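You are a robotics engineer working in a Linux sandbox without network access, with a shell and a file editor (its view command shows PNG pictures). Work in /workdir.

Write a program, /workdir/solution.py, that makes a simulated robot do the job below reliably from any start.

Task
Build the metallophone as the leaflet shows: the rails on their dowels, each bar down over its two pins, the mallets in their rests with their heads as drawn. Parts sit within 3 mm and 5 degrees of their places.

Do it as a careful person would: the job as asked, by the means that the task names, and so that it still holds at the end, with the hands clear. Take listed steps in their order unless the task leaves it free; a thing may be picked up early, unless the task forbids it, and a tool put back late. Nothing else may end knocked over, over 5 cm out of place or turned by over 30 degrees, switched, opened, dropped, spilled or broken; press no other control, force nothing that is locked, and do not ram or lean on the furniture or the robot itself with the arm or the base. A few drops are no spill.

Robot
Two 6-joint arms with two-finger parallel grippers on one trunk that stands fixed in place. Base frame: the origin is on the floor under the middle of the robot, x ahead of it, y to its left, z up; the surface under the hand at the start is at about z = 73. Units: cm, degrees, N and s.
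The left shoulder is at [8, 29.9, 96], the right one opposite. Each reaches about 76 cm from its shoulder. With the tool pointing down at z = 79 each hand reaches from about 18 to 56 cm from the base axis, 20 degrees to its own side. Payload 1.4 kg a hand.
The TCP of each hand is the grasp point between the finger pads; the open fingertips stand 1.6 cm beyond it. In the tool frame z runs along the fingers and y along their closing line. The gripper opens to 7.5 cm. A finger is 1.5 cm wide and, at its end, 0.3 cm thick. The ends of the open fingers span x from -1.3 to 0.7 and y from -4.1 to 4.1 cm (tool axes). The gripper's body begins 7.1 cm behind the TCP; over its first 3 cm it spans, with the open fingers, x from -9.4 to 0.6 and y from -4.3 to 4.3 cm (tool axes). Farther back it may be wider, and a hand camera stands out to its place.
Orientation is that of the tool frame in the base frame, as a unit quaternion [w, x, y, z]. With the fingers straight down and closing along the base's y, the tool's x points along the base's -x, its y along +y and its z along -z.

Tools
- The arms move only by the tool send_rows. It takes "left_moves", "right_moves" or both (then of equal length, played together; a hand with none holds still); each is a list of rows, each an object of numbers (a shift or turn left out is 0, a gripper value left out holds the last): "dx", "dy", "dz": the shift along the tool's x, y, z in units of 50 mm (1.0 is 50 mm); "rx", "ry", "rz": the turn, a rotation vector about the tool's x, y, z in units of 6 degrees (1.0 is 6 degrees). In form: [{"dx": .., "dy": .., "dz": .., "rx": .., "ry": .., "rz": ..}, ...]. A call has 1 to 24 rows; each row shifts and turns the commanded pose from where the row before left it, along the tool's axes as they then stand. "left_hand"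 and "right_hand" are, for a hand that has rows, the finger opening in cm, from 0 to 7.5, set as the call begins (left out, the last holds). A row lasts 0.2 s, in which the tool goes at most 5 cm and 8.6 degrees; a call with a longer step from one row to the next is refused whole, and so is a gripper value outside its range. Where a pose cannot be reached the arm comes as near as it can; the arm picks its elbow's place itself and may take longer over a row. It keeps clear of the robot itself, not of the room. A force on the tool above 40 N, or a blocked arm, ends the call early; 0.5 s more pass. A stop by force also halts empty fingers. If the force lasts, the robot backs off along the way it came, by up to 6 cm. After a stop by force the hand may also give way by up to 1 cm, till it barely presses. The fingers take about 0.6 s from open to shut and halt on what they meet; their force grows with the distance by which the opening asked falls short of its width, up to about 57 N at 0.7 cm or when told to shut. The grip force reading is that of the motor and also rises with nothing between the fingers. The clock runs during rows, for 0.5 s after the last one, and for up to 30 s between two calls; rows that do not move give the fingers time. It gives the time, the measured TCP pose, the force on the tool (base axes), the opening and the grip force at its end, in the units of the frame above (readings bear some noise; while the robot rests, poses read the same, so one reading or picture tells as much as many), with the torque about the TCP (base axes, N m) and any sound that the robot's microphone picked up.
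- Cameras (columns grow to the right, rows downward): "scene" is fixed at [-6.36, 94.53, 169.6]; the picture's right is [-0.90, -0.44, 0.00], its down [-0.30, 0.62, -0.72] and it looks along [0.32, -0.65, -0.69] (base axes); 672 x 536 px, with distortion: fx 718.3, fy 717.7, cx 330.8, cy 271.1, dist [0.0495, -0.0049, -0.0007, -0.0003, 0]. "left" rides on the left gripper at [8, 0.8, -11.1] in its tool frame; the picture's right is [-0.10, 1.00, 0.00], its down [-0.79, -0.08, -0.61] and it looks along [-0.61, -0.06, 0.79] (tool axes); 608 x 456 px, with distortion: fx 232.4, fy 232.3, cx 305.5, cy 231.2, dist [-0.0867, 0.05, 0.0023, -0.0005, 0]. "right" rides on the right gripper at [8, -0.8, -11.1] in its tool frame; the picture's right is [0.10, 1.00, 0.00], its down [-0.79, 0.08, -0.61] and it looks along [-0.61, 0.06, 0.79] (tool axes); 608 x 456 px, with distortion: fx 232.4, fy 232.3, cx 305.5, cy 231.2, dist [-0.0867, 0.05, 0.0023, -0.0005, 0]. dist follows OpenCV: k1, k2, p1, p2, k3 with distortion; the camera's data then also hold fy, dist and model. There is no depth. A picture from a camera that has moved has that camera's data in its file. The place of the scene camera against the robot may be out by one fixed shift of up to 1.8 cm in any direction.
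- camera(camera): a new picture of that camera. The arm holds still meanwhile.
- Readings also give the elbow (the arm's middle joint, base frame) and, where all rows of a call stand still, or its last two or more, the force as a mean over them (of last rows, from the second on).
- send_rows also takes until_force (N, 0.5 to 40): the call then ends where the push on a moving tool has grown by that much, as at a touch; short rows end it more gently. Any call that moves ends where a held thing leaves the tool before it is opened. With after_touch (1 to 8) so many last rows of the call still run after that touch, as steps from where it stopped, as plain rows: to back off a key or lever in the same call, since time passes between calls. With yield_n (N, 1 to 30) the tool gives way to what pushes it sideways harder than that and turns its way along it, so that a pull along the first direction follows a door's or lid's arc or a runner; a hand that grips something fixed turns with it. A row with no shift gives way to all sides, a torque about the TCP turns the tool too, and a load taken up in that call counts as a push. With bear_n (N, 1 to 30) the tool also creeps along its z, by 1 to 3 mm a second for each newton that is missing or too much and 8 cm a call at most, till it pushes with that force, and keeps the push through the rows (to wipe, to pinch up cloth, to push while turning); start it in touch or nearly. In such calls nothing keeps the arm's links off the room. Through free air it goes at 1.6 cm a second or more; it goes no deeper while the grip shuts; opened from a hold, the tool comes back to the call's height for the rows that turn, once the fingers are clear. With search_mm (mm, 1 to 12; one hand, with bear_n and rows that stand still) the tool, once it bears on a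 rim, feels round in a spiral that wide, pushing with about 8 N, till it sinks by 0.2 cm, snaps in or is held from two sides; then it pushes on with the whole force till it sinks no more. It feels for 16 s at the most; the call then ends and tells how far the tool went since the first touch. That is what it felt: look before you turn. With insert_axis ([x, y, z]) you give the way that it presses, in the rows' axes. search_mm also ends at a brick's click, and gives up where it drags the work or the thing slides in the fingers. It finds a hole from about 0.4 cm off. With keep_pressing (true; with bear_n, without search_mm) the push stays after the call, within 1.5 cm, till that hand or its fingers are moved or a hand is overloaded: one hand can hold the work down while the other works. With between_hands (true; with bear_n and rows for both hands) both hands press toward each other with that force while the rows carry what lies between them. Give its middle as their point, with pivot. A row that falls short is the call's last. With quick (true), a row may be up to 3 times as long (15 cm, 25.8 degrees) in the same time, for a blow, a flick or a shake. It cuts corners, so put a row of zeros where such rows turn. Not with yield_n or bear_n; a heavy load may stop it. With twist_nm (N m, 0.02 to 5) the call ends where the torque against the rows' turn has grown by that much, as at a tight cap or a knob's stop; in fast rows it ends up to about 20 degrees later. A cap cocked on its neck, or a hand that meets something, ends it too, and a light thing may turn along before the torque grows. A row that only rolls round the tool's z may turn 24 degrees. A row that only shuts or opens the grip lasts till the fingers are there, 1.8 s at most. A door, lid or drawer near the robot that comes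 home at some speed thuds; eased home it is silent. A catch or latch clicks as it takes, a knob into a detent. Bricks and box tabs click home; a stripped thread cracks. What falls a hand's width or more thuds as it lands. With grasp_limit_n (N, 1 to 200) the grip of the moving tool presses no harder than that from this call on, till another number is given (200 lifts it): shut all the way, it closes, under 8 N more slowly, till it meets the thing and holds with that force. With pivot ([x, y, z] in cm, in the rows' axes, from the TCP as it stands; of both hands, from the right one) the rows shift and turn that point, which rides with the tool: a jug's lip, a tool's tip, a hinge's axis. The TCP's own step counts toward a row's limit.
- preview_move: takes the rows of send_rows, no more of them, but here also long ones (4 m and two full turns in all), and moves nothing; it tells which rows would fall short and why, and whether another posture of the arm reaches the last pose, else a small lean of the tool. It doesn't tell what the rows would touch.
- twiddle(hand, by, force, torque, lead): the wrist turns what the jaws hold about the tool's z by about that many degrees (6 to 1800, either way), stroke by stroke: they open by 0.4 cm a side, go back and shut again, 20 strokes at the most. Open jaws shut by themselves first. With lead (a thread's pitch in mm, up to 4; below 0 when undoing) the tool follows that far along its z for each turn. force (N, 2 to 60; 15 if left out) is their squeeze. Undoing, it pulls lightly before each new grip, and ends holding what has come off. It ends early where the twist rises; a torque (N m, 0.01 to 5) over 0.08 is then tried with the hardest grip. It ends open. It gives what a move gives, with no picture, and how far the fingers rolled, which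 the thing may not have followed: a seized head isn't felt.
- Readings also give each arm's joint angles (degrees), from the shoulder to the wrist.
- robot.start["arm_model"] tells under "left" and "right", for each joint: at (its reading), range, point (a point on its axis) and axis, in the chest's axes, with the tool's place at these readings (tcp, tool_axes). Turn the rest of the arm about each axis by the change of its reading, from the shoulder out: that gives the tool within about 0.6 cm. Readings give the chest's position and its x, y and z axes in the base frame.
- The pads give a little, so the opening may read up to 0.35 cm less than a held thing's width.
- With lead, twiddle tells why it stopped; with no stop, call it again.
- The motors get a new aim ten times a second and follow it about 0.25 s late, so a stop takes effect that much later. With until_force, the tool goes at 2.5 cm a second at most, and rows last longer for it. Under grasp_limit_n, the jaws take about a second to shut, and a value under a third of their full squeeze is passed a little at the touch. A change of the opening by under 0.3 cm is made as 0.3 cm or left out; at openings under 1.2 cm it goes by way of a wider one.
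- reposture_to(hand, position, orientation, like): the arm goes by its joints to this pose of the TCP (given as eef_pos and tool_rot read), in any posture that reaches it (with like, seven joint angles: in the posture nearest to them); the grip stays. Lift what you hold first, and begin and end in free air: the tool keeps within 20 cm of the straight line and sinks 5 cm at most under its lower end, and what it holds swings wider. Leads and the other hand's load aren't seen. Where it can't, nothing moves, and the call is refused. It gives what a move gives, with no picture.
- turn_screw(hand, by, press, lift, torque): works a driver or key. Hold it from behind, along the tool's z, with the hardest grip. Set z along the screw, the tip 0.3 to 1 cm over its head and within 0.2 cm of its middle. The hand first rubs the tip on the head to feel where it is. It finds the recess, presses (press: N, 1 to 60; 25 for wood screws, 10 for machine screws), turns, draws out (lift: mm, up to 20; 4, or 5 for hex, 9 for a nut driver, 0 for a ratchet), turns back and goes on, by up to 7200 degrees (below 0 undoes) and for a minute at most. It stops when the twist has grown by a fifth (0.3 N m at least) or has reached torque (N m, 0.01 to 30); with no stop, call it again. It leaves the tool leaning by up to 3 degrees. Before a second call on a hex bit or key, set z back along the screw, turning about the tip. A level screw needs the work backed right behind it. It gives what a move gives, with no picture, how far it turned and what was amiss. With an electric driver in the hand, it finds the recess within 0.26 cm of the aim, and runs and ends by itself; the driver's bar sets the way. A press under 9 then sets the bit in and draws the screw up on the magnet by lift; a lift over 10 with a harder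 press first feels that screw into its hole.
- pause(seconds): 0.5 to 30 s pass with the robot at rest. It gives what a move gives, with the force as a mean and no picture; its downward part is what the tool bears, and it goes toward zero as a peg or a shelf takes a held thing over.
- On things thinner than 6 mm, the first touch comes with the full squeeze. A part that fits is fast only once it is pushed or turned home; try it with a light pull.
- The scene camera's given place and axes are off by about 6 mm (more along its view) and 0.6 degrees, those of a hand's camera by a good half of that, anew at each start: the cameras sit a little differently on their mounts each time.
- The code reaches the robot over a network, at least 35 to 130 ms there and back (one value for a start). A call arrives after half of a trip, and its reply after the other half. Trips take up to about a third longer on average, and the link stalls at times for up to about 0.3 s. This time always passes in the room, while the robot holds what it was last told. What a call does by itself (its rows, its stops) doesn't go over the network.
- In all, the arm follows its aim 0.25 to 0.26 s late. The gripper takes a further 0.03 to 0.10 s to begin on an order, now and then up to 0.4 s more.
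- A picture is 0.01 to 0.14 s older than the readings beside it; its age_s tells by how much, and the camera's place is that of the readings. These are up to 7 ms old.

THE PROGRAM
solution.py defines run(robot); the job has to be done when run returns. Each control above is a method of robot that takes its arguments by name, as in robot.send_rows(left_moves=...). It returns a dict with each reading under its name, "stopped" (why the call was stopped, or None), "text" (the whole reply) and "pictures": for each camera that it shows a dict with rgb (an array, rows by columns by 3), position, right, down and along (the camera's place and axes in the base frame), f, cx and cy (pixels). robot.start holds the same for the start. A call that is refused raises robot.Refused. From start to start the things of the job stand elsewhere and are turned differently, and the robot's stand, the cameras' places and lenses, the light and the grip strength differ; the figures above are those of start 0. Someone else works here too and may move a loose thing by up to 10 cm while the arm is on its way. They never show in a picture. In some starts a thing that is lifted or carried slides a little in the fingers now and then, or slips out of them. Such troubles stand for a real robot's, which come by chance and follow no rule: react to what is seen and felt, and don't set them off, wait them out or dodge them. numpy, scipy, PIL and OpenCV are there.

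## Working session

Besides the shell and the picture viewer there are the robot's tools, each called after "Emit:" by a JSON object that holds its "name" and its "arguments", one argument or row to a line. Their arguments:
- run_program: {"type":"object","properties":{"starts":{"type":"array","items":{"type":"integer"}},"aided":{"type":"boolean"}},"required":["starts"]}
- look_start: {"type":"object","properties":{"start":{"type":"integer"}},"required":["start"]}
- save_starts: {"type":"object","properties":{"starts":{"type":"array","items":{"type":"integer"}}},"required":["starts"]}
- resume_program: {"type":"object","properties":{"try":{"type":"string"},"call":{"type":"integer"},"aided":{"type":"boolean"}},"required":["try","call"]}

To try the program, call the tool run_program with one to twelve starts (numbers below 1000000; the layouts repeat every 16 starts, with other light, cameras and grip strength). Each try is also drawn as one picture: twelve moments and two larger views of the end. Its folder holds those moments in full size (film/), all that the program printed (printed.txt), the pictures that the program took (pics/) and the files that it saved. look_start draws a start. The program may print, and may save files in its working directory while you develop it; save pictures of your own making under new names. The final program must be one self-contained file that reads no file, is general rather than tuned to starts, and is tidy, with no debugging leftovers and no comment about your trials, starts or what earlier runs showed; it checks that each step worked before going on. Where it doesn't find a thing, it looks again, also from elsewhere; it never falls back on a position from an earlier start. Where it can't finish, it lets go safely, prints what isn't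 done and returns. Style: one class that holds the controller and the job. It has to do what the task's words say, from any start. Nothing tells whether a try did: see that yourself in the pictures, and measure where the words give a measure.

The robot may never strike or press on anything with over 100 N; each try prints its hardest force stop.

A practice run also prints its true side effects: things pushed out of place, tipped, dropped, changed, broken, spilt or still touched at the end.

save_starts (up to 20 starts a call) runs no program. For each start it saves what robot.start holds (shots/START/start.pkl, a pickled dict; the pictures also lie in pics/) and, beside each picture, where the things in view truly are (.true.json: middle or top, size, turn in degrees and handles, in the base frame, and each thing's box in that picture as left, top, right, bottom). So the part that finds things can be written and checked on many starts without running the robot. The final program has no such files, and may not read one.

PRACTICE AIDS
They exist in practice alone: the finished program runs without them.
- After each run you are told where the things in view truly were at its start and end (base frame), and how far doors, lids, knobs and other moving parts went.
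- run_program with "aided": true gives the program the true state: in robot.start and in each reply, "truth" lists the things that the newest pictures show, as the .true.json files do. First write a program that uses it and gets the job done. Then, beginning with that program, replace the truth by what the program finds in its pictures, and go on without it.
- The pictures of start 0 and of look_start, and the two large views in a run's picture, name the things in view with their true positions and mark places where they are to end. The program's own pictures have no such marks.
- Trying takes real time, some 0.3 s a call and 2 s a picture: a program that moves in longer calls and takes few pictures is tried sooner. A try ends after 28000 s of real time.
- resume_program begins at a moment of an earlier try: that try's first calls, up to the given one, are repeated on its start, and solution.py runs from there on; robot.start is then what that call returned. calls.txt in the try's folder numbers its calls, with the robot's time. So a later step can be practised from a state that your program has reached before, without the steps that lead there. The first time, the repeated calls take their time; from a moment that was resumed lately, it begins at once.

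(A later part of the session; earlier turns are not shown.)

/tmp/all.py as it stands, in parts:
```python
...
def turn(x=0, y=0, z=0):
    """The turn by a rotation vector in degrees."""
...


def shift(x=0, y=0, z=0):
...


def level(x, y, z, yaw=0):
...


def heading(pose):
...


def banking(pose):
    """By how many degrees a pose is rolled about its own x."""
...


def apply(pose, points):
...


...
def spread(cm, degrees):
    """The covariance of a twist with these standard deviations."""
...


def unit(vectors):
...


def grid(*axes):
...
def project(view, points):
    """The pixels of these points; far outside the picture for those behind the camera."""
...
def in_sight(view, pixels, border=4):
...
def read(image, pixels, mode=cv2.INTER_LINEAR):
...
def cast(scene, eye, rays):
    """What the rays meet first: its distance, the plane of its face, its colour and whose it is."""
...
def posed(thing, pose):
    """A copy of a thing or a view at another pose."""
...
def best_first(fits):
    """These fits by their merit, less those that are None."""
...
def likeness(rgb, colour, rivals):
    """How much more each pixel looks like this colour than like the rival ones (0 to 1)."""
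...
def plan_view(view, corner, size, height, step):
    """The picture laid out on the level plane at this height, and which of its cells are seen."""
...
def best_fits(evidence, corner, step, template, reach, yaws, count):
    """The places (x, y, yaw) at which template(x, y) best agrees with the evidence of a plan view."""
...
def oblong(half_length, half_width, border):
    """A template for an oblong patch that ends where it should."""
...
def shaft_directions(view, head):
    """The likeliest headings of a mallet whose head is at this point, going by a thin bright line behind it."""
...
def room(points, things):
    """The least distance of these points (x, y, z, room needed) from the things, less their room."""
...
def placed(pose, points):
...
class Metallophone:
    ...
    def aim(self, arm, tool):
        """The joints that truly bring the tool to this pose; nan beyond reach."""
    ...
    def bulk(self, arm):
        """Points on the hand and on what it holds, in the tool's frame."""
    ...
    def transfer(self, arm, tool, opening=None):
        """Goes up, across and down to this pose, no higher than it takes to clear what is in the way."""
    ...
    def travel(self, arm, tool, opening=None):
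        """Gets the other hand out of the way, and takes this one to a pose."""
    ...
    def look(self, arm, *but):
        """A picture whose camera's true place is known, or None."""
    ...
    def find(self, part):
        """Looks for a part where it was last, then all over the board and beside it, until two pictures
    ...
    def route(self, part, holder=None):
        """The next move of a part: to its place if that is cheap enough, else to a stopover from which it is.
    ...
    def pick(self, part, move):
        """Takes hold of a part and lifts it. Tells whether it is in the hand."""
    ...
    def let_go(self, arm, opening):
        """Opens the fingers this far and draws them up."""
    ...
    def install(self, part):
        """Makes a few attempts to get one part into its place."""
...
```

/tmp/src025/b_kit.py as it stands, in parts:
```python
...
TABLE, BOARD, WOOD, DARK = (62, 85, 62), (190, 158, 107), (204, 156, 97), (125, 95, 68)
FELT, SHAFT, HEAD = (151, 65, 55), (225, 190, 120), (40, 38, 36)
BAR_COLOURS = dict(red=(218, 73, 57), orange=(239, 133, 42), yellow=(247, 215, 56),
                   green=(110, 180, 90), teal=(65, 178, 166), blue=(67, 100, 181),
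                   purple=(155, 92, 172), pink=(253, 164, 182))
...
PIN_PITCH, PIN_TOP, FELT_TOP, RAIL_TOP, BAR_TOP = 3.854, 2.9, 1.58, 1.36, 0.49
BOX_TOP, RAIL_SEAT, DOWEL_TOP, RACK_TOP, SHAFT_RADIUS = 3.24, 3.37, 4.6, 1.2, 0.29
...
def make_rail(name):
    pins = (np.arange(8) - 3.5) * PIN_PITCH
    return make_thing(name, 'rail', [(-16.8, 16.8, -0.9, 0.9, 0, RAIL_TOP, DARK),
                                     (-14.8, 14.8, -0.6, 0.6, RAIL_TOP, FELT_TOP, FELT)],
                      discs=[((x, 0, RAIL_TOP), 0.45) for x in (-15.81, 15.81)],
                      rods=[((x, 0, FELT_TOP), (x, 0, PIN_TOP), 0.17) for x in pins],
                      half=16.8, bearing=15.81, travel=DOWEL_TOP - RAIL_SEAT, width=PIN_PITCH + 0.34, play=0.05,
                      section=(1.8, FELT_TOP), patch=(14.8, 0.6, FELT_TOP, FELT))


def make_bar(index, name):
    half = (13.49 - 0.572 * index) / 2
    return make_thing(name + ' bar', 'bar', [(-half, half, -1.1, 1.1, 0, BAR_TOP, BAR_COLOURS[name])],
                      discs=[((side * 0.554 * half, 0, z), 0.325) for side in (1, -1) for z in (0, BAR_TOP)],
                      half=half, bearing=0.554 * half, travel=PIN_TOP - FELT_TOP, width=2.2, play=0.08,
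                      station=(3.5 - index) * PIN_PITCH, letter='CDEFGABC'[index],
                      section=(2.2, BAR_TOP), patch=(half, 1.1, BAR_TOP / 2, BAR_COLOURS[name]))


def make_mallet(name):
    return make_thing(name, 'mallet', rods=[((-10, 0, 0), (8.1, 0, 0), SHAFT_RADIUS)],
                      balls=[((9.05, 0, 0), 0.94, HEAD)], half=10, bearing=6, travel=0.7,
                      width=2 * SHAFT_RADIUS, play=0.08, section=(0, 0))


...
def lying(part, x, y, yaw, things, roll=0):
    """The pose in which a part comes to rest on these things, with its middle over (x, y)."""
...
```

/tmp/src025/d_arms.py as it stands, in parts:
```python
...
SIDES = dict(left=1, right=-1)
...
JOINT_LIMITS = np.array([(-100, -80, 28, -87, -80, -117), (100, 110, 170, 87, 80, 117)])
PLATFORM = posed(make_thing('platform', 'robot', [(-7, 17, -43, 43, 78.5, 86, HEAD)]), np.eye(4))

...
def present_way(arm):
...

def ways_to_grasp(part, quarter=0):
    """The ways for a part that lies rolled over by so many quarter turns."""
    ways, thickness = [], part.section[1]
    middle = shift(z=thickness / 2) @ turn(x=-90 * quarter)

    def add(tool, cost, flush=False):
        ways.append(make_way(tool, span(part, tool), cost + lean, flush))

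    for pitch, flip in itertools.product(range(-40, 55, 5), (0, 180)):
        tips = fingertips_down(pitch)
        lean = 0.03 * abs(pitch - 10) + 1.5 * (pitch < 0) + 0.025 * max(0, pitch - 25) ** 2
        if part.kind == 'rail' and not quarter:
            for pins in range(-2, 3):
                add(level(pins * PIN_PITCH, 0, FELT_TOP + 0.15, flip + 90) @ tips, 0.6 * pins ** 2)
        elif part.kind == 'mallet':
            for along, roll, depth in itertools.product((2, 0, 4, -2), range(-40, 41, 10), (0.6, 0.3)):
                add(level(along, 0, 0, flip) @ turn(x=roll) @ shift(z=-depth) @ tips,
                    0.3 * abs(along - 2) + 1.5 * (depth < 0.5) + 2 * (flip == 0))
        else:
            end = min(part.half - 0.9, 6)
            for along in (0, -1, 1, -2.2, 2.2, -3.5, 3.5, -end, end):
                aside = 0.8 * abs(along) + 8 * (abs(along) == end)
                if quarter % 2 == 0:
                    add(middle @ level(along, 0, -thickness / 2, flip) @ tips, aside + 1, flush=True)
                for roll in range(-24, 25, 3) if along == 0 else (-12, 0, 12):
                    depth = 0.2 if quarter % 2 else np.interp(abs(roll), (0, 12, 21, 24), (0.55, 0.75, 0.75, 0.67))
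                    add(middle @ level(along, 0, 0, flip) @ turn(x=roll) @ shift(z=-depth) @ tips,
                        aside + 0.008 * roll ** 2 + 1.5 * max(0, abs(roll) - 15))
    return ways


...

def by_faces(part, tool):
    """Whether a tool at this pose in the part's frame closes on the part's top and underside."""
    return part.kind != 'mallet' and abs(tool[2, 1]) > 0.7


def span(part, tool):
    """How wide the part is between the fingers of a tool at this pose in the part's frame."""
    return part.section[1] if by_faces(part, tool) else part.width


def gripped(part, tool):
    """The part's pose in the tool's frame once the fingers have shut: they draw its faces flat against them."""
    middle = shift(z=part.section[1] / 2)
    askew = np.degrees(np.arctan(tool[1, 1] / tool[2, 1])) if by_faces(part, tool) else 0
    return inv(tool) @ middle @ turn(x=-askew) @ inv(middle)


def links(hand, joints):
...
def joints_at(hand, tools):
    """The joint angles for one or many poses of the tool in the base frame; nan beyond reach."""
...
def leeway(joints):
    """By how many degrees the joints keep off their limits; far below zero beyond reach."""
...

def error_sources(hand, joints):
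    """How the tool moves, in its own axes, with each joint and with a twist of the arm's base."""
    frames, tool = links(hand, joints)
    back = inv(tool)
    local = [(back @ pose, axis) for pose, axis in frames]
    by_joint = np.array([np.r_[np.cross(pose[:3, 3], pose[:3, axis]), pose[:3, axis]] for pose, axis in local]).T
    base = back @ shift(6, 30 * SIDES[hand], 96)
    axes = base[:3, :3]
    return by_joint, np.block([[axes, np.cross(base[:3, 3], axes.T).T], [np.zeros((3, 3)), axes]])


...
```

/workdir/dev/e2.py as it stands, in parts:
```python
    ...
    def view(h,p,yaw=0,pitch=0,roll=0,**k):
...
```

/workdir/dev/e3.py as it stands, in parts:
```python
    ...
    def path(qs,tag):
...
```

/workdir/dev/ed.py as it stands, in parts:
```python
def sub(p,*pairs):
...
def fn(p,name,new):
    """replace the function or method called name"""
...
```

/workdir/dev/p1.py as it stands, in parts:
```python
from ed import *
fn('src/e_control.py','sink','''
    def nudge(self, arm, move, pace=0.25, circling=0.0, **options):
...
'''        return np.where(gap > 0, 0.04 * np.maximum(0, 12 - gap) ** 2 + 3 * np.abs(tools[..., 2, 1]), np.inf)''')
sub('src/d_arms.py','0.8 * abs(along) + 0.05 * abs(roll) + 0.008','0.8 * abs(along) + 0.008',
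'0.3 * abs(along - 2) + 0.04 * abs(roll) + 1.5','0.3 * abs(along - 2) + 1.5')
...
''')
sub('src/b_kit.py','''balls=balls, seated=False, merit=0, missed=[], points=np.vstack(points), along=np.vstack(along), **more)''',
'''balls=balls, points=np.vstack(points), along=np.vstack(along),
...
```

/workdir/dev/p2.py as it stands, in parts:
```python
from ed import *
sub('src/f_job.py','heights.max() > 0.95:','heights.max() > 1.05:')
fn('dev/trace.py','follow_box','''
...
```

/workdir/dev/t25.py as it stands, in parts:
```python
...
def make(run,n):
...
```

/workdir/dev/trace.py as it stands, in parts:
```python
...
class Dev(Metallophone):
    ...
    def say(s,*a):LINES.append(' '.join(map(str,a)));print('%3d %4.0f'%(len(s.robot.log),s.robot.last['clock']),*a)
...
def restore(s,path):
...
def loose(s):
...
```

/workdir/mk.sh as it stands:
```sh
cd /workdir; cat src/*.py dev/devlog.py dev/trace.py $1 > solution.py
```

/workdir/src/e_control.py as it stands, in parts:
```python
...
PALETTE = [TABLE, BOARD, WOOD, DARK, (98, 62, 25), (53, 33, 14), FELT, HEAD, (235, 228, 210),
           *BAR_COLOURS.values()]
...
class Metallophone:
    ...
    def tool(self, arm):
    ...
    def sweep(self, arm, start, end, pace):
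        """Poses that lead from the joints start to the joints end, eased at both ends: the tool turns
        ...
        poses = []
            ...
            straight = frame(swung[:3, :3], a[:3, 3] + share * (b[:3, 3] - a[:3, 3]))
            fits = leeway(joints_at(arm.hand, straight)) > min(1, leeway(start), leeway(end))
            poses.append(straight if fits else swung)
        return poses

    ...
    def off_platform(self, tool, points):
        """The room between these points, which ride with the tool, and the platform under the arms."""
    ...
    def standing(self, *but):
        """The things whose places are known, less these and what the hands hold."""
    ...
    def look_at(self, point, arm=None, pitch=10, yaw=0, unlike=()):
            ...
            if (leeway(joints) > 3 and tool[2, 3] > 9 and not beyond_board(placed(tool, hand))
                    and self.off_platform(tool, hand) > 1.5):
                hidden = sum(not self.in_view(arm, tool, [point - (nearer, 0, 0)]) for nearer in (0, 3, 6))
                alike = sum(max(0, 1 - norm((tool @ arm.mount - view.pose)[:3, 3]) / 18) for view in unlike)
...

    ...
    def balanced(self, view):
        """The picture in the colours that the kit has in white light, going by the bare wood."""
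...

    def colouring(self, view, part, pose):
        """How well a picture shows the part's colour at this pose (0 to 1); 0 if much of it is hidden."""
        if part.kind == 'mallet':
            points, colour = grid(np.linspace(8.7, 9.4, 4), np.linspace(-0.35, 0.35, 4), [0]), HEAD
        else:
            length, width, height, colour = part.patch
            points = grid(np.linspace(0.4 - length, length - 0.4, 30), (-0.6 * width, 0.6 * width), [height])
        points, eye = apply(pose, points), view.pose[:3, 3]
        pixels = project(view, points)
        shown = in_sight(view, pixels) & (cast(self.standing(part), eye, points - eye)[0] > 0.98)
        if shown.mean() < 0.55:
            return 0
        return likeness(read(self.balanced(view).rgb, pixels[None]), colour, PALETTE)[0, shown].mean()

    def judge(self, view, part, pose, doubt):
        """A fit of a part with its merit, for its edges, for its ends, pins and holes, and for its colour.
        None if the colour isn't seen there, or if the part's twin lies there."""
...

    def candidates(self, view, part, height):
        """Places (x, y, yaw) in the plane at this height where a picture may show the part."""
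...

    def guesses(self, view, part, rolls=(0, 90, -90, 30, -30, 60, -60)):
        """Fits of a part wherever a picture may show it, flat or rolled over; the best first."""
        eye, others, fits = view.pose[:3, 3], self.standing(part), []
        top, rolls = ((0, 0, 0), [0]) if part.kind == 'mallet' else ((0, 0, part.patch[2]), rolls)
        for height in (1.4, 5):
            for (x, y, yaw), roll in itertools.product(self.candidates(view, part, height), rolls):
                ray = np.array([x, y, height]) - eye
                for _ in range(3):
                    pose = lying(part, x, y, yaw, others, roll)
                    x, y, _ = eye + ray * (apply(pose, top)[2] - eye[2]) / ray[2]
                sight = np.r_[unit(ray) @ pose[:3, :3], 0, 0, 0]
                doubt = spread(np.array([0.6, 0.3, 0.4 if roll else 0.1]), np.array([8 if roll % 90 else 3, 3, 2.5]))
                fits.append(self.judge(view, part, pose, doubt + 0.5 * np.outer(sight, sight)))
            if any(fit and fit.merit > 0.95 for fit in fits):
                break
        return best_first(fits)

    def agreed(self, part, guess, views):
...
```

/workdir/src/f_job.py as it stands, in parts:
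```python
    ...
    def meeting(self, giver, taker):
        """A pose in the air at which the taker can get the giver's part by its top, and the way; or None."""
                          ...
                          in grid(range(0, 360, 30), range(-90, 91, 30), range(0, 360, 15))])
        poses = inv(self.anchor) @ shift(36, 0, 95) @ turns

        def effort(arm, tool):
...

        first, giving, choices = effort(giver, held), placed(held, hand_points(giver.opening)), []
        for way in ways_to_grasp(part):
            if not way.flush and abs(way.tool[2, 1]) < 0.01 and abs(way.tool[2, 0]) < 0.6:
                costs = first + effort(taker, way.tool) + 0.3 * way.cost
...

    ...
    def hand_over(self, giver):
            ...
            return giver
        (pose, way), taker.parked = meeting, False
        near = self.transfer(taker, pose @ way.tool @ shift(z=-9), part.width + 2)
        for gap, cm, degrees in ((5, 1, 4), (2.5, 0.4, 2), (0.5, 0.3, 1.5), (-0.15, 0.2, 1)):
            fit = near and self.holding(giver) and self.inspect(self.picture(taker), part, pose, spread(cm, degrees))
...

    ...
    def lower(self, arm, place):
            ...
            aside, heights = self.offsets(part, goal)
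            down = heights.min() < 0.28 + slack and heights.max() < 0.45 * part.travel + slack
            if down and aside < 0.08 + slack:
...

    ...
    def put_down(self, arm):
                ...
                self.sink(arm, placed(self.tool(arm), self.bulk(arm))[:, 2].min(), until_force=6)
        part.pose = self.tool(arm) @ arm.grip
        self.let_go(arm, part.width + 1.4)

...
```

```bash
cd /workdir && python - <<'E'
import sys;sys.path.insert(0,'dev')
from ed import *
sub('src/b_kit.py',
"discs=[((x, 0, RAIL_TOP), 0.45) for x in (-15.81, 15.81)],","discs=[((x, 0, z), 0.45) for x in (-15.81, 15.81) for z in (0, RAIL_TOP)],",
"section=(1.8, FELT_TOP), patch=(14.8, 0.6, FELT_TOP, FELT))","section=(1.8, FELT_TOP), patches=[(14.8, 0.6, FELT_TOP, FELT), (16.8, 0.9, RAIL_TOP / 2, DARK)])",
"patch=(half, 1.1, BAR_TOP / 2, BAR_COLOURS[name]))","patches=[(half, 1.1, BAR_TOP / 2, BAR_COLOURS[name])])",
"width=2 * SHAFT_RADIUS, play=0.08, section=(0, 0))","width=2 * SHAFT_RADIUS, play=0.08, section=(0, 0), patches=[(0.8, 0.8, 0, HEAD)])")
sub('src/d_arms.py',
"""                for roll in range(-24, 25, 3) if along == 0 else (-12, 0, 12):
""","""                for roll in [0] if part.kind == 'rail' else range(-24, 25, 3) if along == 0 else (-12, 0, 12):
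""",
"""    return part.section[1] if by_faces(part, tool) else part.width
""","""    return part.width if part.kind == 'mallet' else (part.width, *part.section)[np.abs(tool[:3, 1]).argmax()]
""",
'''def error_sources(''','''def off_shoulder(hand, tool):
    """How far the hand, at this pose in the base frame, keeps from the upright axis of its own arm."""
    return norm(apply(tool, HAND_CORNERS)[:, :2] - (6, 30 * SIDES[hand]), axis=1).min()


def error_sources(''',
'''PLATFORM = posed(''','''HAND_CORNERS = np.vstack([grid((-9.4, 0.7), (-6.2, 0, 6.2), (-7, -10)), grid([10.4], (-2.4, 2.4), (-10.4, -14))])
PLATFORM = posed(''')
sub('src/e_control.py',
"""            fits = leeway(joints_at(arm.hand, straight)) > min(1, leeway(start), leeway(end))
""","""            fits = (leeway(joints_at(arm.hand, straight)) > min(1, leeway(start), leeway(end))
                    and off_shoulder(arm.hand, straight) > min(9, off_shoulder(arm.hand, swung)))
""",
"""                    and self.off_platform(tool, hand) > 1.5):
""","""                    and self.off_platform(tool, hand) > 1.5 and off_shoulder(arm.hand, self.anchor @ tool) > 9):
""")
fn('src/e_control.py','colouring','''    def colouring(self, view, part, pose):
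        """How well a picture shows the part's colour at this pose (0 to 1); 0 if much of it is hidden."""
        eye = view.pose[:3, 3]
        above = unit(apply(inv(pose), eye)[1:] - (0, part.section[1]))[1] > 0.25
        length, width, height, colour = part.patches[0 if above else -1]
        if part.kind == 'mallet':
            points = grid(np.linspace(8.7, 9.4, 4), np.linspace(-0.35, 0.35, 4), [0])
        else:
            points = grid(np.linspace(0.4 - length, length - 0.4, 30), (-0.6 * width, 0.6 * width), [height])
        points = apply(pose, points)
        pixels = project(view, points)
        shown = in_sight(view, pixels) & (cast(self.standing(part), eye, points - eye)[0] > 0.98)
        if shown.mean() < 0.55:
            return 0
        return likeness(read(self.balanced(view).rgb, pixels[None]), colour, PALETTE)[0, shown].mean()
''')
fn('src/e_control.py','candidates','''    def candidates(self, view, part, patch, height):
        """Places (x, y, yaw) in the plane at this height where a picture may show this patch of a part."""
        corner, step, (length, width, _, colour) = (-32, -54), 0.3, patch
        rgb, seen = plan_view(self.balanced(view), corner, (62, 108), height, step)
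        evidence, template = seen * likeness(rgb, colour, PALETTE), oblong(length, width, 0.8)
        if part.kind == 'mallet':
            heads = best_fits(evidence, corner, step, template, 3, [0], 4)
            return [(*apply(level(x, y, 0, yaw), (-9.05, 0, 0))[:2], yaw) for score, x, y, _ in heads if score > 0.2
                    for yaw in shaft_directions(view, (x, y, height))]
        found = best_fits(evidence, corner, step, template, length + 2, np.arange(0, 180, 3), 3)
        return [place for score, *place in found if score > 0.22]
''')
fn('src/e_control.py','guesses','''    def guesses(self, view, part, rolls=(0, 90, -90, 30, -30, 60, -60)):
        """Fits of a part wherever a picture may show it, flat or rolled over; the best first."""
        eye, others, fits = view.pose[:3, 3], self.standing(part), []
        sides = zip(part.patches, ([0] if part.kind == 'mallet' else rolls, (180, 90, -90) if any(rolls) else ()))
        for (patch, rolls), height in itertools.product(sides, (1.4, 5)):
            for (x, y, yaw), roll in itertools.product(self.candidates(view, part, patch, height), rolls):
                ray = np.array([x, y, height]) - eye
                for _ in range(3):
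                    pose = lying(part, x, y, yaw, others, roll)
                    x, y, _ = eye + ray * (apply(pose, (0, 0, patch[2]))[2] - eye[2]) / ray[2]
                sight = np.r_[unit(ray) @ pose[:3, :3], 0, 0, 0]
                doubt = spread(np.array([0.6, 0.3, 0.4 if roll else 0.1]), np.array([8 if roll % 90 else 3, 3, 2.5]))
                fits.append(self.judge(view, part, pose, doubt + 0.5 * np.outer(sight, sight)))
            if any(fit and fit.merit > 0.95 for fit in fits):
                break
        return best_first(fits)
''')
sub('src/f_job.py',"heights.max() < 0.45 * part.travel + slack","heights.max() < 0.58 + slack",
"""        poses = inv(self.anchor) @ shift(36, 0, 95) @ turns
""","""        poses = inv(self.anchor) @ shift(36, 0, 95) @ turns[np.abs(turns[:, 2, 0]) * part.half < 9]
""")
E
grep -n "\.patch\b" src/*.py; cd dev; OMP_NUM_THREADS=1 python t27.py 026_start95 13 0 $(seq 35 60) 2>&1 | cut -c1-220
```

```text
  0    0 FIND rail None
  1    0   guesses 38 cam 0.75/926 d0.36/0.6 box 0.73 -0.1,0.1,0.0 0.94 [ 9.4 -0.   5. ]@180 | 0.84 [9.6 1.2 4.5]@180 | 0.70 [8.7 0.1 3.9]@86
  2    0   guesses 40 cam 0.62/845 d0.31/0.4 box 0.67 -0.1,0.2,-0.0 0.85 [9.5 0.3 4.9]@179 | 0.81 [12.  35.1  0.8]@-1 | 0.74 [11.9 33.3  1.6]@25
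  2    0   spot rail 0.90 [9.54 0.25 4.82] 88 slope 0 bank 180 40
True 15.207585573196411
```

```bash
cd /workdir && cat dev/e23.py; ls runs/026_start95/state*; sed -n 30,40p runs/026_start95/calls.txt | cut -c1-120
```

```text
def main(s):
    restore(s,'/workdir/runs/023_start51/state712.pkl')
    s.install(s.bars[1]);print(s.bars[1].seated)
runs/026_start95/state013.pkl
runs/026_start95/state1029.pkl
runs/026_start95/state1165.pkl
runs/026_start95/state380.pkl
runs/026_start95/state837.pkl
30 101.7 s send_rows
31 101.8 s camera
32 106.1 s send_rows
33 107.5 s send_rows
34 109.1 s send_rows
35 110.7 s send_rows
36 112.6 s send_rows
37 115.5 s send_rows
38 115.6 s camera
39 122.4 s send_rows
40 122.5 s camera
```

```bash
cd /workdir && cat > dev/e24.py <<'E'

def main(s):
    restore(s,'/workdir/runs/026_start95/state013.pkl');loose(s);s.arms[0].parked=True
    a,b=s.rails;a.pose=level(12.2,.2,6.7,90);s.find(a);s.install(a);s.say('FIRST',a.seated)
    m=s.route(b)
    if s.pick(b,m):
        arm=m.arm;p=level(-6,0,3,heading(b.pose))
        ps=[p@turn(x=r) for r in(60,-60,50,-50,42,-42)]
        p=next(p for p in ps if leeway(s.aim(arm,p@inv(arm.grip)))>2 and s.off_platform(p@inv(arm.grip),s.bulk(arm))>1 and room(placed(p@inv(arm.grip),s.bulk(arm)),s.standing())>.3)
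        s.travel(arm,p@inv(arm.grip));s.say('SPILL',banking(p));s.let_go(arm,6);b.pose=p;s.find(b);s.install(b);s.say('SECOND',b.seated)
E
./mk.sh dev/e24.py
```

```text
(no output)
```

Emit:
{"name": "resume_program", "arguments": {
  "try": "026_start95",
  "call": 34
}}

```text
start 95: the program ran to its end; ended at 322 s after 64 calls; force stops 0; side effects: none; picture: runs/027_start95/film.png
truly, at the start (base frame, cm): pin rail middle [23.7, -1.0, 75.3], turned -90.0 degrees; pin rail middle [18.5, -1.0, 75.3], turned -90.0 degrees; tone bar middle [34.4, -29.5, 75.3], turned 0.0 degrees; tone bar middle [39.8, 27.5, 75.3], turned 0.0 degrees; tone bar middle [45.2, -29.5, 75.3], turned 0.0 degrees; tone bar middle [29.0, 27.5, 75.3], turned 0.0 degrees; tone bar middle [29.0, -29.5, 75.3], turned 0.0 degrees; tone bar middle [45.2, 27.5, 75.3], turned 0.0 degrees; tone bar middle [39.8, -29.5, 75.3], turned 0.0 degrees; tone bar middle [34.4, 27.5, 75.3], turned 0.0 degrees; lesson mallet middle [20.4, 27.0, 75.4], turned 90.0 degrees; lesson mallet middle [20.4, -29.0, 75.4], turned -90.0 degrees; metallophone sound box middle [37.3, -1.0, 76.2], turned -90.0 degrees; metallophone work board middle [31.5, -1.0, 74.4], turned -90.0 degrees; metallophone leaflet middle [64.1, -11.0, 86.3], turned -96.0 degrees
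truly, at the end (base frame, cm): pin rail middle [23.6, -0.7, 74.8], turned -90.0 degrees; pin rail middle [18.5, -1.0, 75.3], turned -90.0 degrees; tone bar middle [34.4, -29.5, 75.3], turned 0.0 degrees; tone bar middle [39.8, 27.5, 75.3], turned 0.0 degrees; tone bar middle [45.2, -29.5, 75.3], turned 0.0 degrees; tone bar middle [29.0, 27.5, 75.3], turned 0.0 degrees; tone bar middle [29.0, -29.5, 75.3], turned 0.0 degrees; tone bar middle [45.2, 27.5, 75.3], turned 0.0 degrees; tone bar middle [39.8, -29.5, 75.3], turned 0.0 degrees; tone bar middle [34.4, 27.5, 75.3], turned 0.0 degrees; lesson mallet middle [20.4, 27.0, 75.4], turned 90.0 degrees; lesson mallet middle [20.4, -29.0, 75.4], turned -90.0 degrees; metallophone work board middle [31.5, -1.0, 74.4], turned -90.0 degrees; metallophone sound box middle [37.3, -1.0, 76.2], turned -90.0 degrees; yellow choir t-shirt middle [48.0, -55.4, 76.3], its own corners (two of the hem, then the upper outer ends) [[41.4, -55.7, 73.1], [47.0, -55.9, 73.1], [50.8, -65.3, 73.1], [42.2, -47.6, 73.6]], the middle of its top edge [56.2, -56.0, 73.2], 20% lying open
 0.69 [ -9.3 -11.1   0.9]@87 | 0.69 [-12.7  11.1   1.2]@1
 51  272   spot rail 0.95 [-9.32  0.29  0.9 ] 90 slope 0 bank 90 51
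 51  272 FIRST False
 51  272 ROUTE rail right final c35 t5/5 l22/17   3s
 55  295   recheck None cam 0.78/485 d0.04/0.1  [-0. -0.  0. -0. -0. -0.]
 55  295 FIND rail [-13.08   0.02   0.  ]
 58  299   guesses 58 cam 0.81/1247 d0.02/0.1 box 0.73 0.0,-0.0,0.0 1.02 [-13.1  -0.    0. ]@1 | 1.01 [-13.2   0.    0. ]@6 | 0.76 [-12.8  -0.1   0. ]@-21
 60  304   guesses 60 cam 0.75/639 d0.13/0.6 box 0.66 0.2,-0.1,0.0 0.63 [  0.6 -18.4   2. ]@-0 | 0.59 [  1.  -36.2   0.7]@-0 | 0.57 [  0.6 -17.7   2.6]@-24
 64  322   guesses 64 cam 0.76/701 d0.08/0.2 box 0.73 0.2,-0.1,0.0 0.88 [-13.1  -0.    0.1]@-1 | 0.77 [-13.1   0.3   0.3]@-1 | 0.76 [-12.5   0.5   0.7]@-21
 64  322   spot rail 0.96 [-13.06  -0.05   0.06] 90 slope 0 bank -1 64
 64  322  PICK FAILED 7.5
                                                                                                                                                                                                                                                                                                                                                                                                                                                                                                                                                                                                                                                                                                                                                                                                                                                                                                                                                                                                                                                                                                                                                                                                                                                                                                                                                                                                                                                                                                                                                            
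BRIEF {'FIND': 4, 'ROUTE': 3, 'HANDED': 1, 'ABANDON': 1, 'NONE': 1, 'PICK FAILED': 1}
calls 64 pictures 18 clock 322.1
```

```bash
cd /workdir && sed 's/cam [0-9./]* d[0-9./]* box [0-9.]* [-0-9.,]*//' runs/027_start95/printed.txt | cut -c1-170 | head -42; ls runs/027_start95/o*
```

```text
  0  109 FIND rail [12.2  0.2  6.7]
  2  111   guesses 2  0.96 [9.4 0.3 4.9]@180 | 0.67 [9.9 3.3 4.1]@-180 | 0.64 [ 8.6 -0.2  4. ]@86
  5  126   guesses 5  0.87 [9.4 0.2 4.9]@178 | 0.66 [  9.9 -11.1   4.3]@178 | 0.62 [10.5  0.   4.3]@94
  5  126   spot rail 0.91 [9.58 0.21 4.82] 88 slope -0 bank 180 5
  5  126 ROUTE rail left final c0 t10/10 l23/23   0s
  8  140   recheck True  0.81 0.82 [-0.18 -0.16  0.    0.   -0.   -0.07]
 10  143   recheck True  0.82 0.83 [-0.   -0.    0.    0.    0.    0.08]
 13  150   shut True 1.73 amiss [0.05 0.01 0.05] 
 15  152   watch True w1.73  0.81 slip 0.06/0.1  F2
 15  152 MEETING [-23.  19. 132. -34. -53. -65.] [ 24.   5. 127.  -0.  58. -42.] [-0.   -1.07  3.21] 0s
 19  165    sees 0.73/187 [ 0.3   0.77 -1.07 10.13  2.34 -0.8 ]
 21  168    sees 0.53/135 [-0.23 -0.06 -0.16 -0.37  0.71  0.65]
 23  171    sees 0.58/208 [ 0.12  0.03  0.03 -0.17  0.68 -0.28]
 25  173    sees 0.63/252 [ 0.   -0.04 -0.07 -0.17 -0.54 -0.12]
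 27  180   shut False 0.46 amiss [-13.55  -1.59  12.6 ] 
 30  189 HANDED False 1.73
 30  189 ABANDON 1.73
 33  198   watch True w1.73  0.83 slip 0.01/0.0  F0
 37  205 FIND rail [-6.15  0.23  3.01]
 41  216   guesses 41  0.91 [-9.3  0.5  0.7]@90 | 0.84 [-9.4 -3.3  1. ]@89 | 0.79 [-9.5 -0.4  1.2]@89
 44  233   guesses 44  0.89 [-9.3  0.4  0.8]@88 | 0.89 [-9.3  0.3  0.8]@88 | 0.64 [-7.9  0.3  0.9]@-93
 44  233   spot rail 0.89 [-9.36  0.44  0.9 ] 90 slope -0 bank 90 41
 44  233 ROUTE rail NONE 0s
 44  233 FIND rail [-9.36  0.44  0.9 ]
 47  253   guesses 47  0.94 [-9.3  0.4  0.8]@89 | 0.94 [-9.3  0.4  0.8]@89 | 0.72 [-8.   0.4  0.9]@-90
 51  272   guesses 51  0.96 [-9.3  0.3  0.8]@90 | 0.69 [ -9.3 -11.1   0.9]@87 | 0.69 [-12.7  11.1   1.2]@1
 51  272   spot rail 0.95 [-9.32  0.29  0.9 ] 90 slope 0 bank 90 51
 51  272 FIRST False
 51  272 ROUTE rail right final c35 t5/5 l22/17   3s
 55  295   recheck None cam 0.78/485 d0.04/0.1  [-0. -0.  0. -0. -0. -0.]
 55  295 FIND rail [-13.08   0.02   0.  ]
 58  299   guesses 58  1.02 [-13.1  -0.    0. ]@1 | 1.01 [-13.2   0.    0. ]@6 | 0.76 [-12.8  -0.1   0. ]@-21
 60  304   guesses 60  0.63 [  0.6 -18.4   2. ]@-0 | 0.59 [  1.  -36.2   0.7]@-0 | 0.57 [  0.6 -17.7   2.6]@-24
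 64  322   guesses 64  0.88 [-13.1  -0.    0.1]@-1 | 0.77 [-13.1   0.3   0.3]@-1 | 0.76 [-12.5   0.5   0.7]@-21
 64  322   spot rail 0.96 [-13.06  -0.05   0.06] 90 slope 0 bank -1 64
 64  322  PICK FAILED 7.5
                                                                                                                                                                          
BRIEF {'FIND': 4, 'ROUTE': 3, 'HANDED': 1, 'ABANDON': 1, 'NONE': 1, 'PICK FAILED': 1}
calls 64 pictures 18 clock 322.1
runs/027_start95/o008.jpg
runs/027_start95/o010.jpg
runs/027_start95/o015.jpg
runs/027_start95/o019.jpg
runs/027_start95/o021.jpg
runs/027_start95/o023.jpg
runs/027_start95/o025.jpg
runs/027_start95/o033.jpg
runs/027_start95/o055.jpg
```

View /workdir/runs/027_start95/film.png

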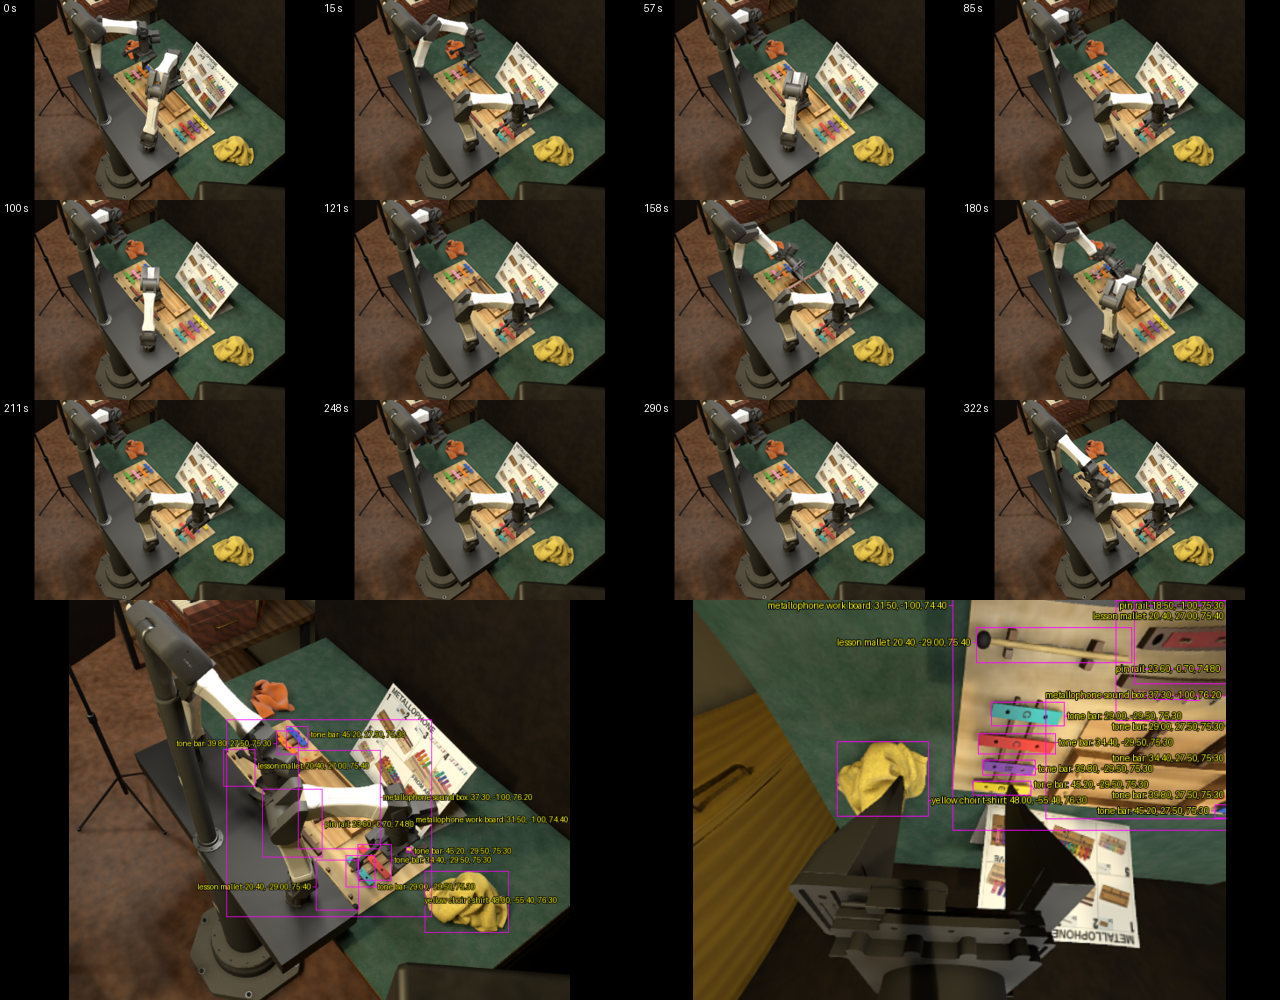

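```bash
cd /workdir && python - <<'E'
import cv2,numpy as np
ims=[]
for n in(19,21,23,25):
    im=cv2.imread('runs/027_start95/o%03d.jpg'%n);im=cv2.resize(im[0:800,100:1166],None,fx=.75,fy=.75,interpolation=cv2.INTER_AREA);im=(255*(im/255.)**.7).astype(np.uint8);cv2.putText(im,str(n),(5,25),0,.8,(0,255,255),2);ims.append(im)
cv2.imwrite('v/a.png',np.vstack([np.hstack(ims[:2]),np.hstack(ims[2:])]))
E
```

```text
(no output)
```

View /workdir/v/a.png

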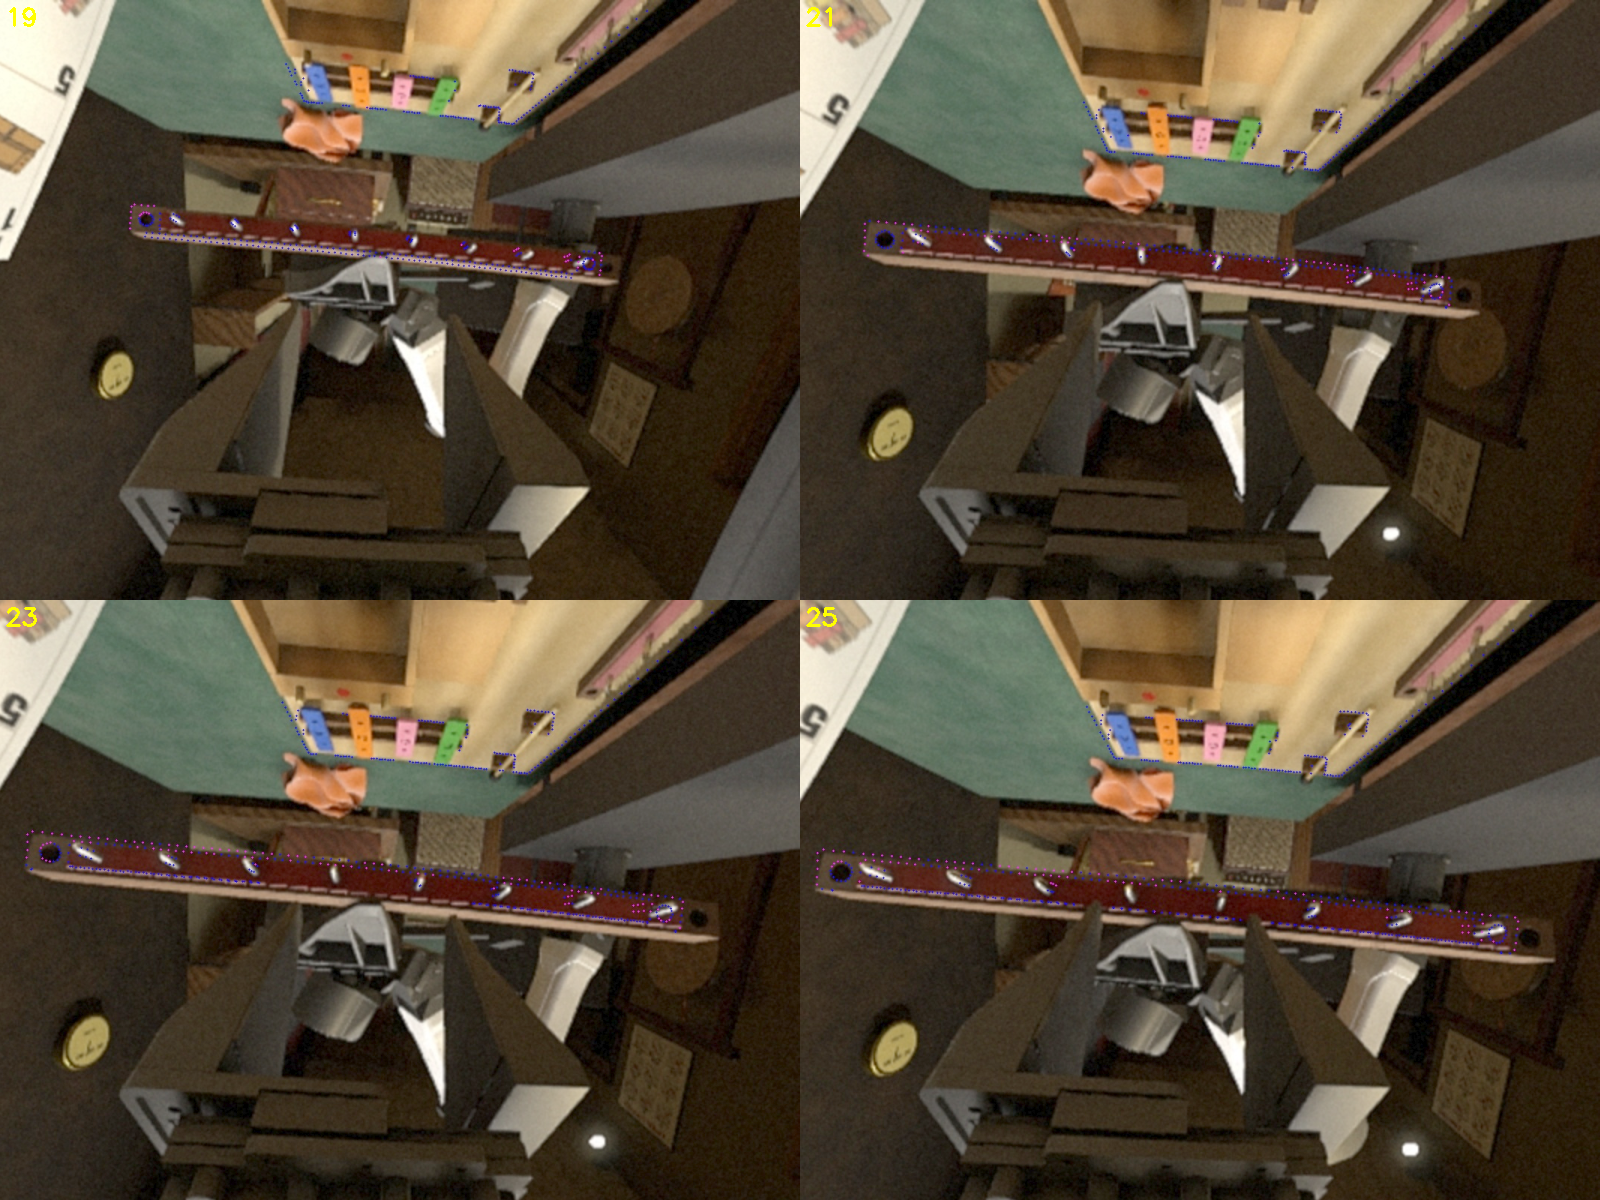

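```bash
cd /workdir && for d in runs/0[12]*; do f=$d/printed.txt; [ -f $f ] || continue; n=$(grep -c "DROPPING" $f); p=$(grep -cE "ROUTE|PICK " $f); [ $p -ge 10 ] || continue; if [ $n -eq 0 ]; then echo "$(basename $d) routes $p: $(grep -E -A3 "DROPPED|ABANDON" $f | grep -E "FIND|DROPPED|ABANDON" | awk '{printf "%s %s; ",$3,$4}' | cut -c1-170)"; fi; done
```

```text
011_start0 routes 20: 
014_start0 routes 23: ABANDON 2.01; FIND red; ABANDON 2.09; FIND yellow; ABANDON 2.05; FIND yellow; 
015_start0 routes 13: 
015_start15 routes 14: ABANDON 0.56; FIND mallet; 
017_start18 routes 25: ABANDON 0.0; FIND yellow; ABANDON 0.0; FIND yellow; 22, 'CIRCLE':; 
017_start21 routes 19: 
017_start23 routes 17: 
019_start34 routes 23: ABANDON 0.0; FIND blue; 20, 'FIND':; 
019_start35 routes 21: ABANDON 0.0; FIND yellow; 17, 'locate; 
019_start38 routes 20: ABANDON 0.0; FIND green; 18, 'STOP':; 
019_start40 routes 16: ABANDON 0.0; FIND blue; 15, 'BOX; 
019_start42 routes 18: ABANDON 0.0; FIND yellow; 15, 'STOP':; 
019_start47 routes 14: 
021_start34 routes 19: 
025_start65 routes 14: 
025_start66 routes 18: 
025_start68 routes 16: 
025_start73 routes 17: 
025_start75 routes 22: 
025_start76 routes 13: 
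025_start77 routes 15: 
025_start78 routes 15: 
```

```bash
cd /workdir && python - <<'E'
import sys;sys.path.insert(0,'dev')
from ed import *
sub('src/d_arms.py',
'''def ways_to_grasp(part, quarter=0):
    """The ways for a part that lies rolled over by so many quarter turns."""''','''def ways_to_grasp(part, quarter=0, by_pins=True):
    """The ways for a part that lies rolled over by so many quarter turns. An upright rail is taken by two pins."""''',
"if part.kind == 'rail' and not quarter:","if part.kind == 'rail' and by_pins and not quarter:",
"for roll in [0] if part.kind == 'rail' else range(-24, 25, 3)","for roll in range(-24, 25, 3)",
'''def by_faces(part, tool):
    """Whether a tool at this pose in the part's frame closes on the part's top and underside."""
    return part.kind != 'mallet' and abs(tool[2, 1]) > 0.7


''','')
fn('src/d_arms.py','gripped','''def gripped(part, tool):
    """The part's pose in the tool's frame once the fingers have shut: they draw broad faces flat against them."""
    middle, (along, across, up) = shift(z=part.section[1] / 2), tool[:3, 1]
    broad = part.kind == 'rail' and abs(along) < 0.7 or part.kind == 'bar' and abs(up) > 0.7
    askew = (np.degrees(np.arctan2(up, across)) + 45) % 90 - 45
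    return inv(tool) @ middle @ turn(x=askew * broad) @ inv(middle)
''')
sub('src/f_job.py',"""        for way in ways_to_grasp(part):
            if not way.flush and abs""","""        for way in ways_to_grasp(part, by_pins=False):
            if not way.flush and abs""",
"""        (pose, way), taker.parked = meeting, False
        near = self.transfer(taker, pose @ way.tool @ shift(z=-9), part.width + 2)
""","""        self.look(giver)
        pose, way, taker.parked = self.tool(giver) @ giver.grip, meeting[1], False
        near = self.transfer(taker, pose @ way.tool @ shift(z=-9), way.width + 2)
        self.look(taker)
""",
"""        part.pose = self.tool(arm) @ arm.grip
        self.let_go(arm, part.width + 1.4)""","""        part.pose = self.tool(arm) @ arm.grip
        self.let_go(arm, present_way(arm).width + 1.4)""")
E
grep -n "by_faces\|part.width" src/*.py; cat > dev/t37.py <<'E'
from t25 import *
R,s=make('026_start95',13);a,b=s.rails
for P in(level(-9.3,.3,.9,90)@turn(x=90),level(-6.5,.3,.9,90)@turn(x=-90),level(9.5,0,4.82,88)@turn(x=180),level(9.5,0,4.14,88)@turn(x=90)):
    a.pose=P;m=s.route(a)
    if m:
        m.arm.load,m.arm.grip=a,gripped(a,m.way.tool);m.arm.opening=m.way.width;print('   width',m.way.width,m.arm.grip[:3,:3].round(2).ravel())
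        s.meeting(m.arm,s.arms[m.arm.hand=='left']);m.arm.load=None
E
cd dev; python t37.py
```

```text
src/d_arms.py:158:    return part.width if part.kind == 'mallet' else (part.width, *part.section)[np.abs(tool[:3, 1]).argmax()]
src/f_job.py:374:                self.let_go(arm, part.width + 0.9)
  0    0 ROUTE rail right final c3 t18/18 l35/35   1s
   width 1.58 [-0.98 -0.17  0.    0.    0.   -1.    0.17 -0.98 -0.  ]
  0    0 MEETING [  40.   -6.  142.  -14.   27. -105.] [-34.   0. 117.  24. -21. -20.] [ 4.27 -0.    1.93] 1s
  0    0 ROUTE rail right final c1 t12/12 l33/33   0s
   width 1.58 [-0.98  0.17 -0.    0.    0.    1.    0.17  0.98 -0.  ]
  0    0 MEETING [ 37.  -3. 131.  -6.  14.  32.] [-40.  -7. 144. -17.  -9. -37.] [-3.74  0.    1.96] 1s
  0    0 ROUTE rail left final c0 t10/10 l23/23   0s
   width 1.8 [ 0.98  0.    0.17 -0.    1.    0.   -0.17 -0.    0.98]
  0    0 MEETING [ -22.   31.  136.  -66.  -59. -109.] [ 21.  25. 141. -57.  46. 100.] [-2.99 -0.    1.97] 1s
  0    0 ROUTE rail left final c0 t10/10 l22/22   0s
   width 1.58 [ 0.98 -0.17  0.   -0.   -0.    1.   -0.17 -0.98 -0.  ]
  0    0 MEETING [-39.  -5. 140. -12. -28. 103.] [ 35.  -1. 118.  23.  20.  18.] [-4.27  0.    1.93] 1s
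```

```bash
cd /workdir && ./mk.sh dev/e24.py
```

```text
(no output)
```

Emit:
{"name": "resume_program", "arguments": {
  "try": "026_start95",
  "call": 34
}}

```text
start 95: the program ran to its end; ended at 378 s after 119 calls; force stops 0; side effects: none; picture: runs/028_start95/film.png
truly, at the start (base frame, cm): pin rail middle [23.7, -1.0, 75.3], turned -90.0 degrees; pin rail middle [18.5, -1.0, 75.3], turned -90.0 degrees; tone bar middle [34.4, -29.5, 75.3], turned 0.0 degrees; tone bar middle [39.8, 27.5, 75.3], turned 0.0 degrees; tone bar middle [45.2, -29.5, 75.3], turned 0.0 degrees; tone bar middle [29.0, 27.5, 75.3], turned 0.0 degrees; tone bar middle [29.0, -29.5, 75.3], turned 0.0 degrees; tone bar middle [45.2, 27.5, 75.3], turned 0.0 degrees; tone bar middle [39.8, -29.5, 75.3], turned 0.0 degrees; tone bar middle [34.4, 27.5, 75.3], turned 0.0 degrees; lesson mallet middle [20.4, 27.0, 75.4], turned 90.0 degrees; lesson mallet middle [20.4, -29.0, 75.4], turned -90.0 degrees; metallophone sound box middle [37.3, -1.0, 76.2], turned -90.0 degrees; metallophone work board middle [31.5, -1.0, 74.4], turned -90.0 degrees; metallophone leaflet middle [64.1, -11.0, 86.3], turned -96.0 degrees
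truly, at the end (base frame, cm): pin rail middle [43.7, -1.0, 78.7], turned 87.0 degrees; pin rail middle [37.3, -1.0, 78.7], turned -88.0 degrees; tone bar middle [34.4, -29.5, 75.3], turned 0.0 degrees; tone bar middle [39.8, 27.5, 75.3], turned 0.0 degrees; tone bar middle [45.2, -29.5, 75.3], turned 0.0 degrees; tone bar middle [29.0, 27.5, 75.3], turned 0.0 degrees; tone bar middle [29.0, -29.5, 75.3], turned 0.0 degrees; tone bar middle [45.2, 27.5, 75.3], turned 0.0 degrees; tone bar middle [39.8, -29.5, 75.3], turned 0.0 degrees; tone bar middle [34.4, 27.5, 75.3], turned 0.0 degrees; lesson mallet middle [20.4, 27.0, 75.4], turned 90.0 degrees; lesson mallet middle [20.4, -29.0, 75.4], turned -90.0 degrees; metallophone sound box middle [37.3, -1.0, 76.2], turned -90.0 degrees; metallophone work board middle [31.5, -1.0, 74.4], turned -90.0 degrees; metallophone leaflet middle [64.1, -11.0, 86.3], turned -96.0 degrees; yellow choir t-shirt middle [48.0, -55.4, 76.3], its own corners (two of the hem, then the upper outer ends) [[41.4, -55.7, 73.1], [47.0, -55.9, 73.1], [50.8, -65.3, 73.1], [42.2, -47.6, 73.6]], the middle of its top edge [56.2, -56.0, 73.2], 20% lying open
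p 0.02/0.2 off [ 0.6 -0.3 20.1 -0.  -0.3 20.1] F2
108  362   watch True w4.06 cam 0.73/840 d0.03/0.0 box 0.71 -0.0,-0.1,-0.0 0.69 0.69 slip 0.03/0.1 off [ 0.4 -0.6 15.6 -1.2 -0.6 15.7] F1
110  365   watch True w4.06 cam 0.73/843 d0.02/0.1 box 0.72 -0.1,-0.1,-0.0 0.71 0.71 slip 0.01/0.0 off [ 1.1  0.7 16.   0.6  0.7 14.8] F1
112  369   watch True w4.06 cam 0.73/851 d0.04/0.1 box 0.72 -0.2,-0.1,0.0 0.71 0.71 slip 0.01/0.1 off [ 0.3  0.1 15.5 -0.3  0.1 14.9] F1
112  369   lower
114  372   watch True w4.06 cam 0.73/787 d0.05/0.1 box 0.72 -0.2,-0.1,0.0 0.67 0.67 slip 0.01/0.1 off [ 0.7 -0.1  6.1  0.1 -0.1  5.9] F1
116  374   watch True w4.06 cam 0.73/771 d0.04/0.1 box 0.73 -0.2,-0.2,0.0 0.65 0.65 slip 0.02/0.0 off [-0.1  0.7  0.6 -0.5  0.7  0.2] F1
119  378   confirm rail True True cam 0.74/934 d0.07/0.1 box 0.73 -0.3,-0.2,0.0 0.66 0.66 [-0.1  0.3 -0.  -0.4  0.2 -0. ]
119  378 SECOND True
                                                                                                                                                                                                                                                                                                                                                                                                                                                                                                                                                                                                                                                                                                                                                                                                                                                                                                                                                                                                                                                                                                                                                                                                                                                                                                                                                                                                                                                                                                                                                            
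BRIEF {'FIND': 3, 'ROUTE': 4, 'HANDED': 1, 'ABANDON': 1, 'STOP': 1}
calls 119 pictures 41 clock 378.3
```

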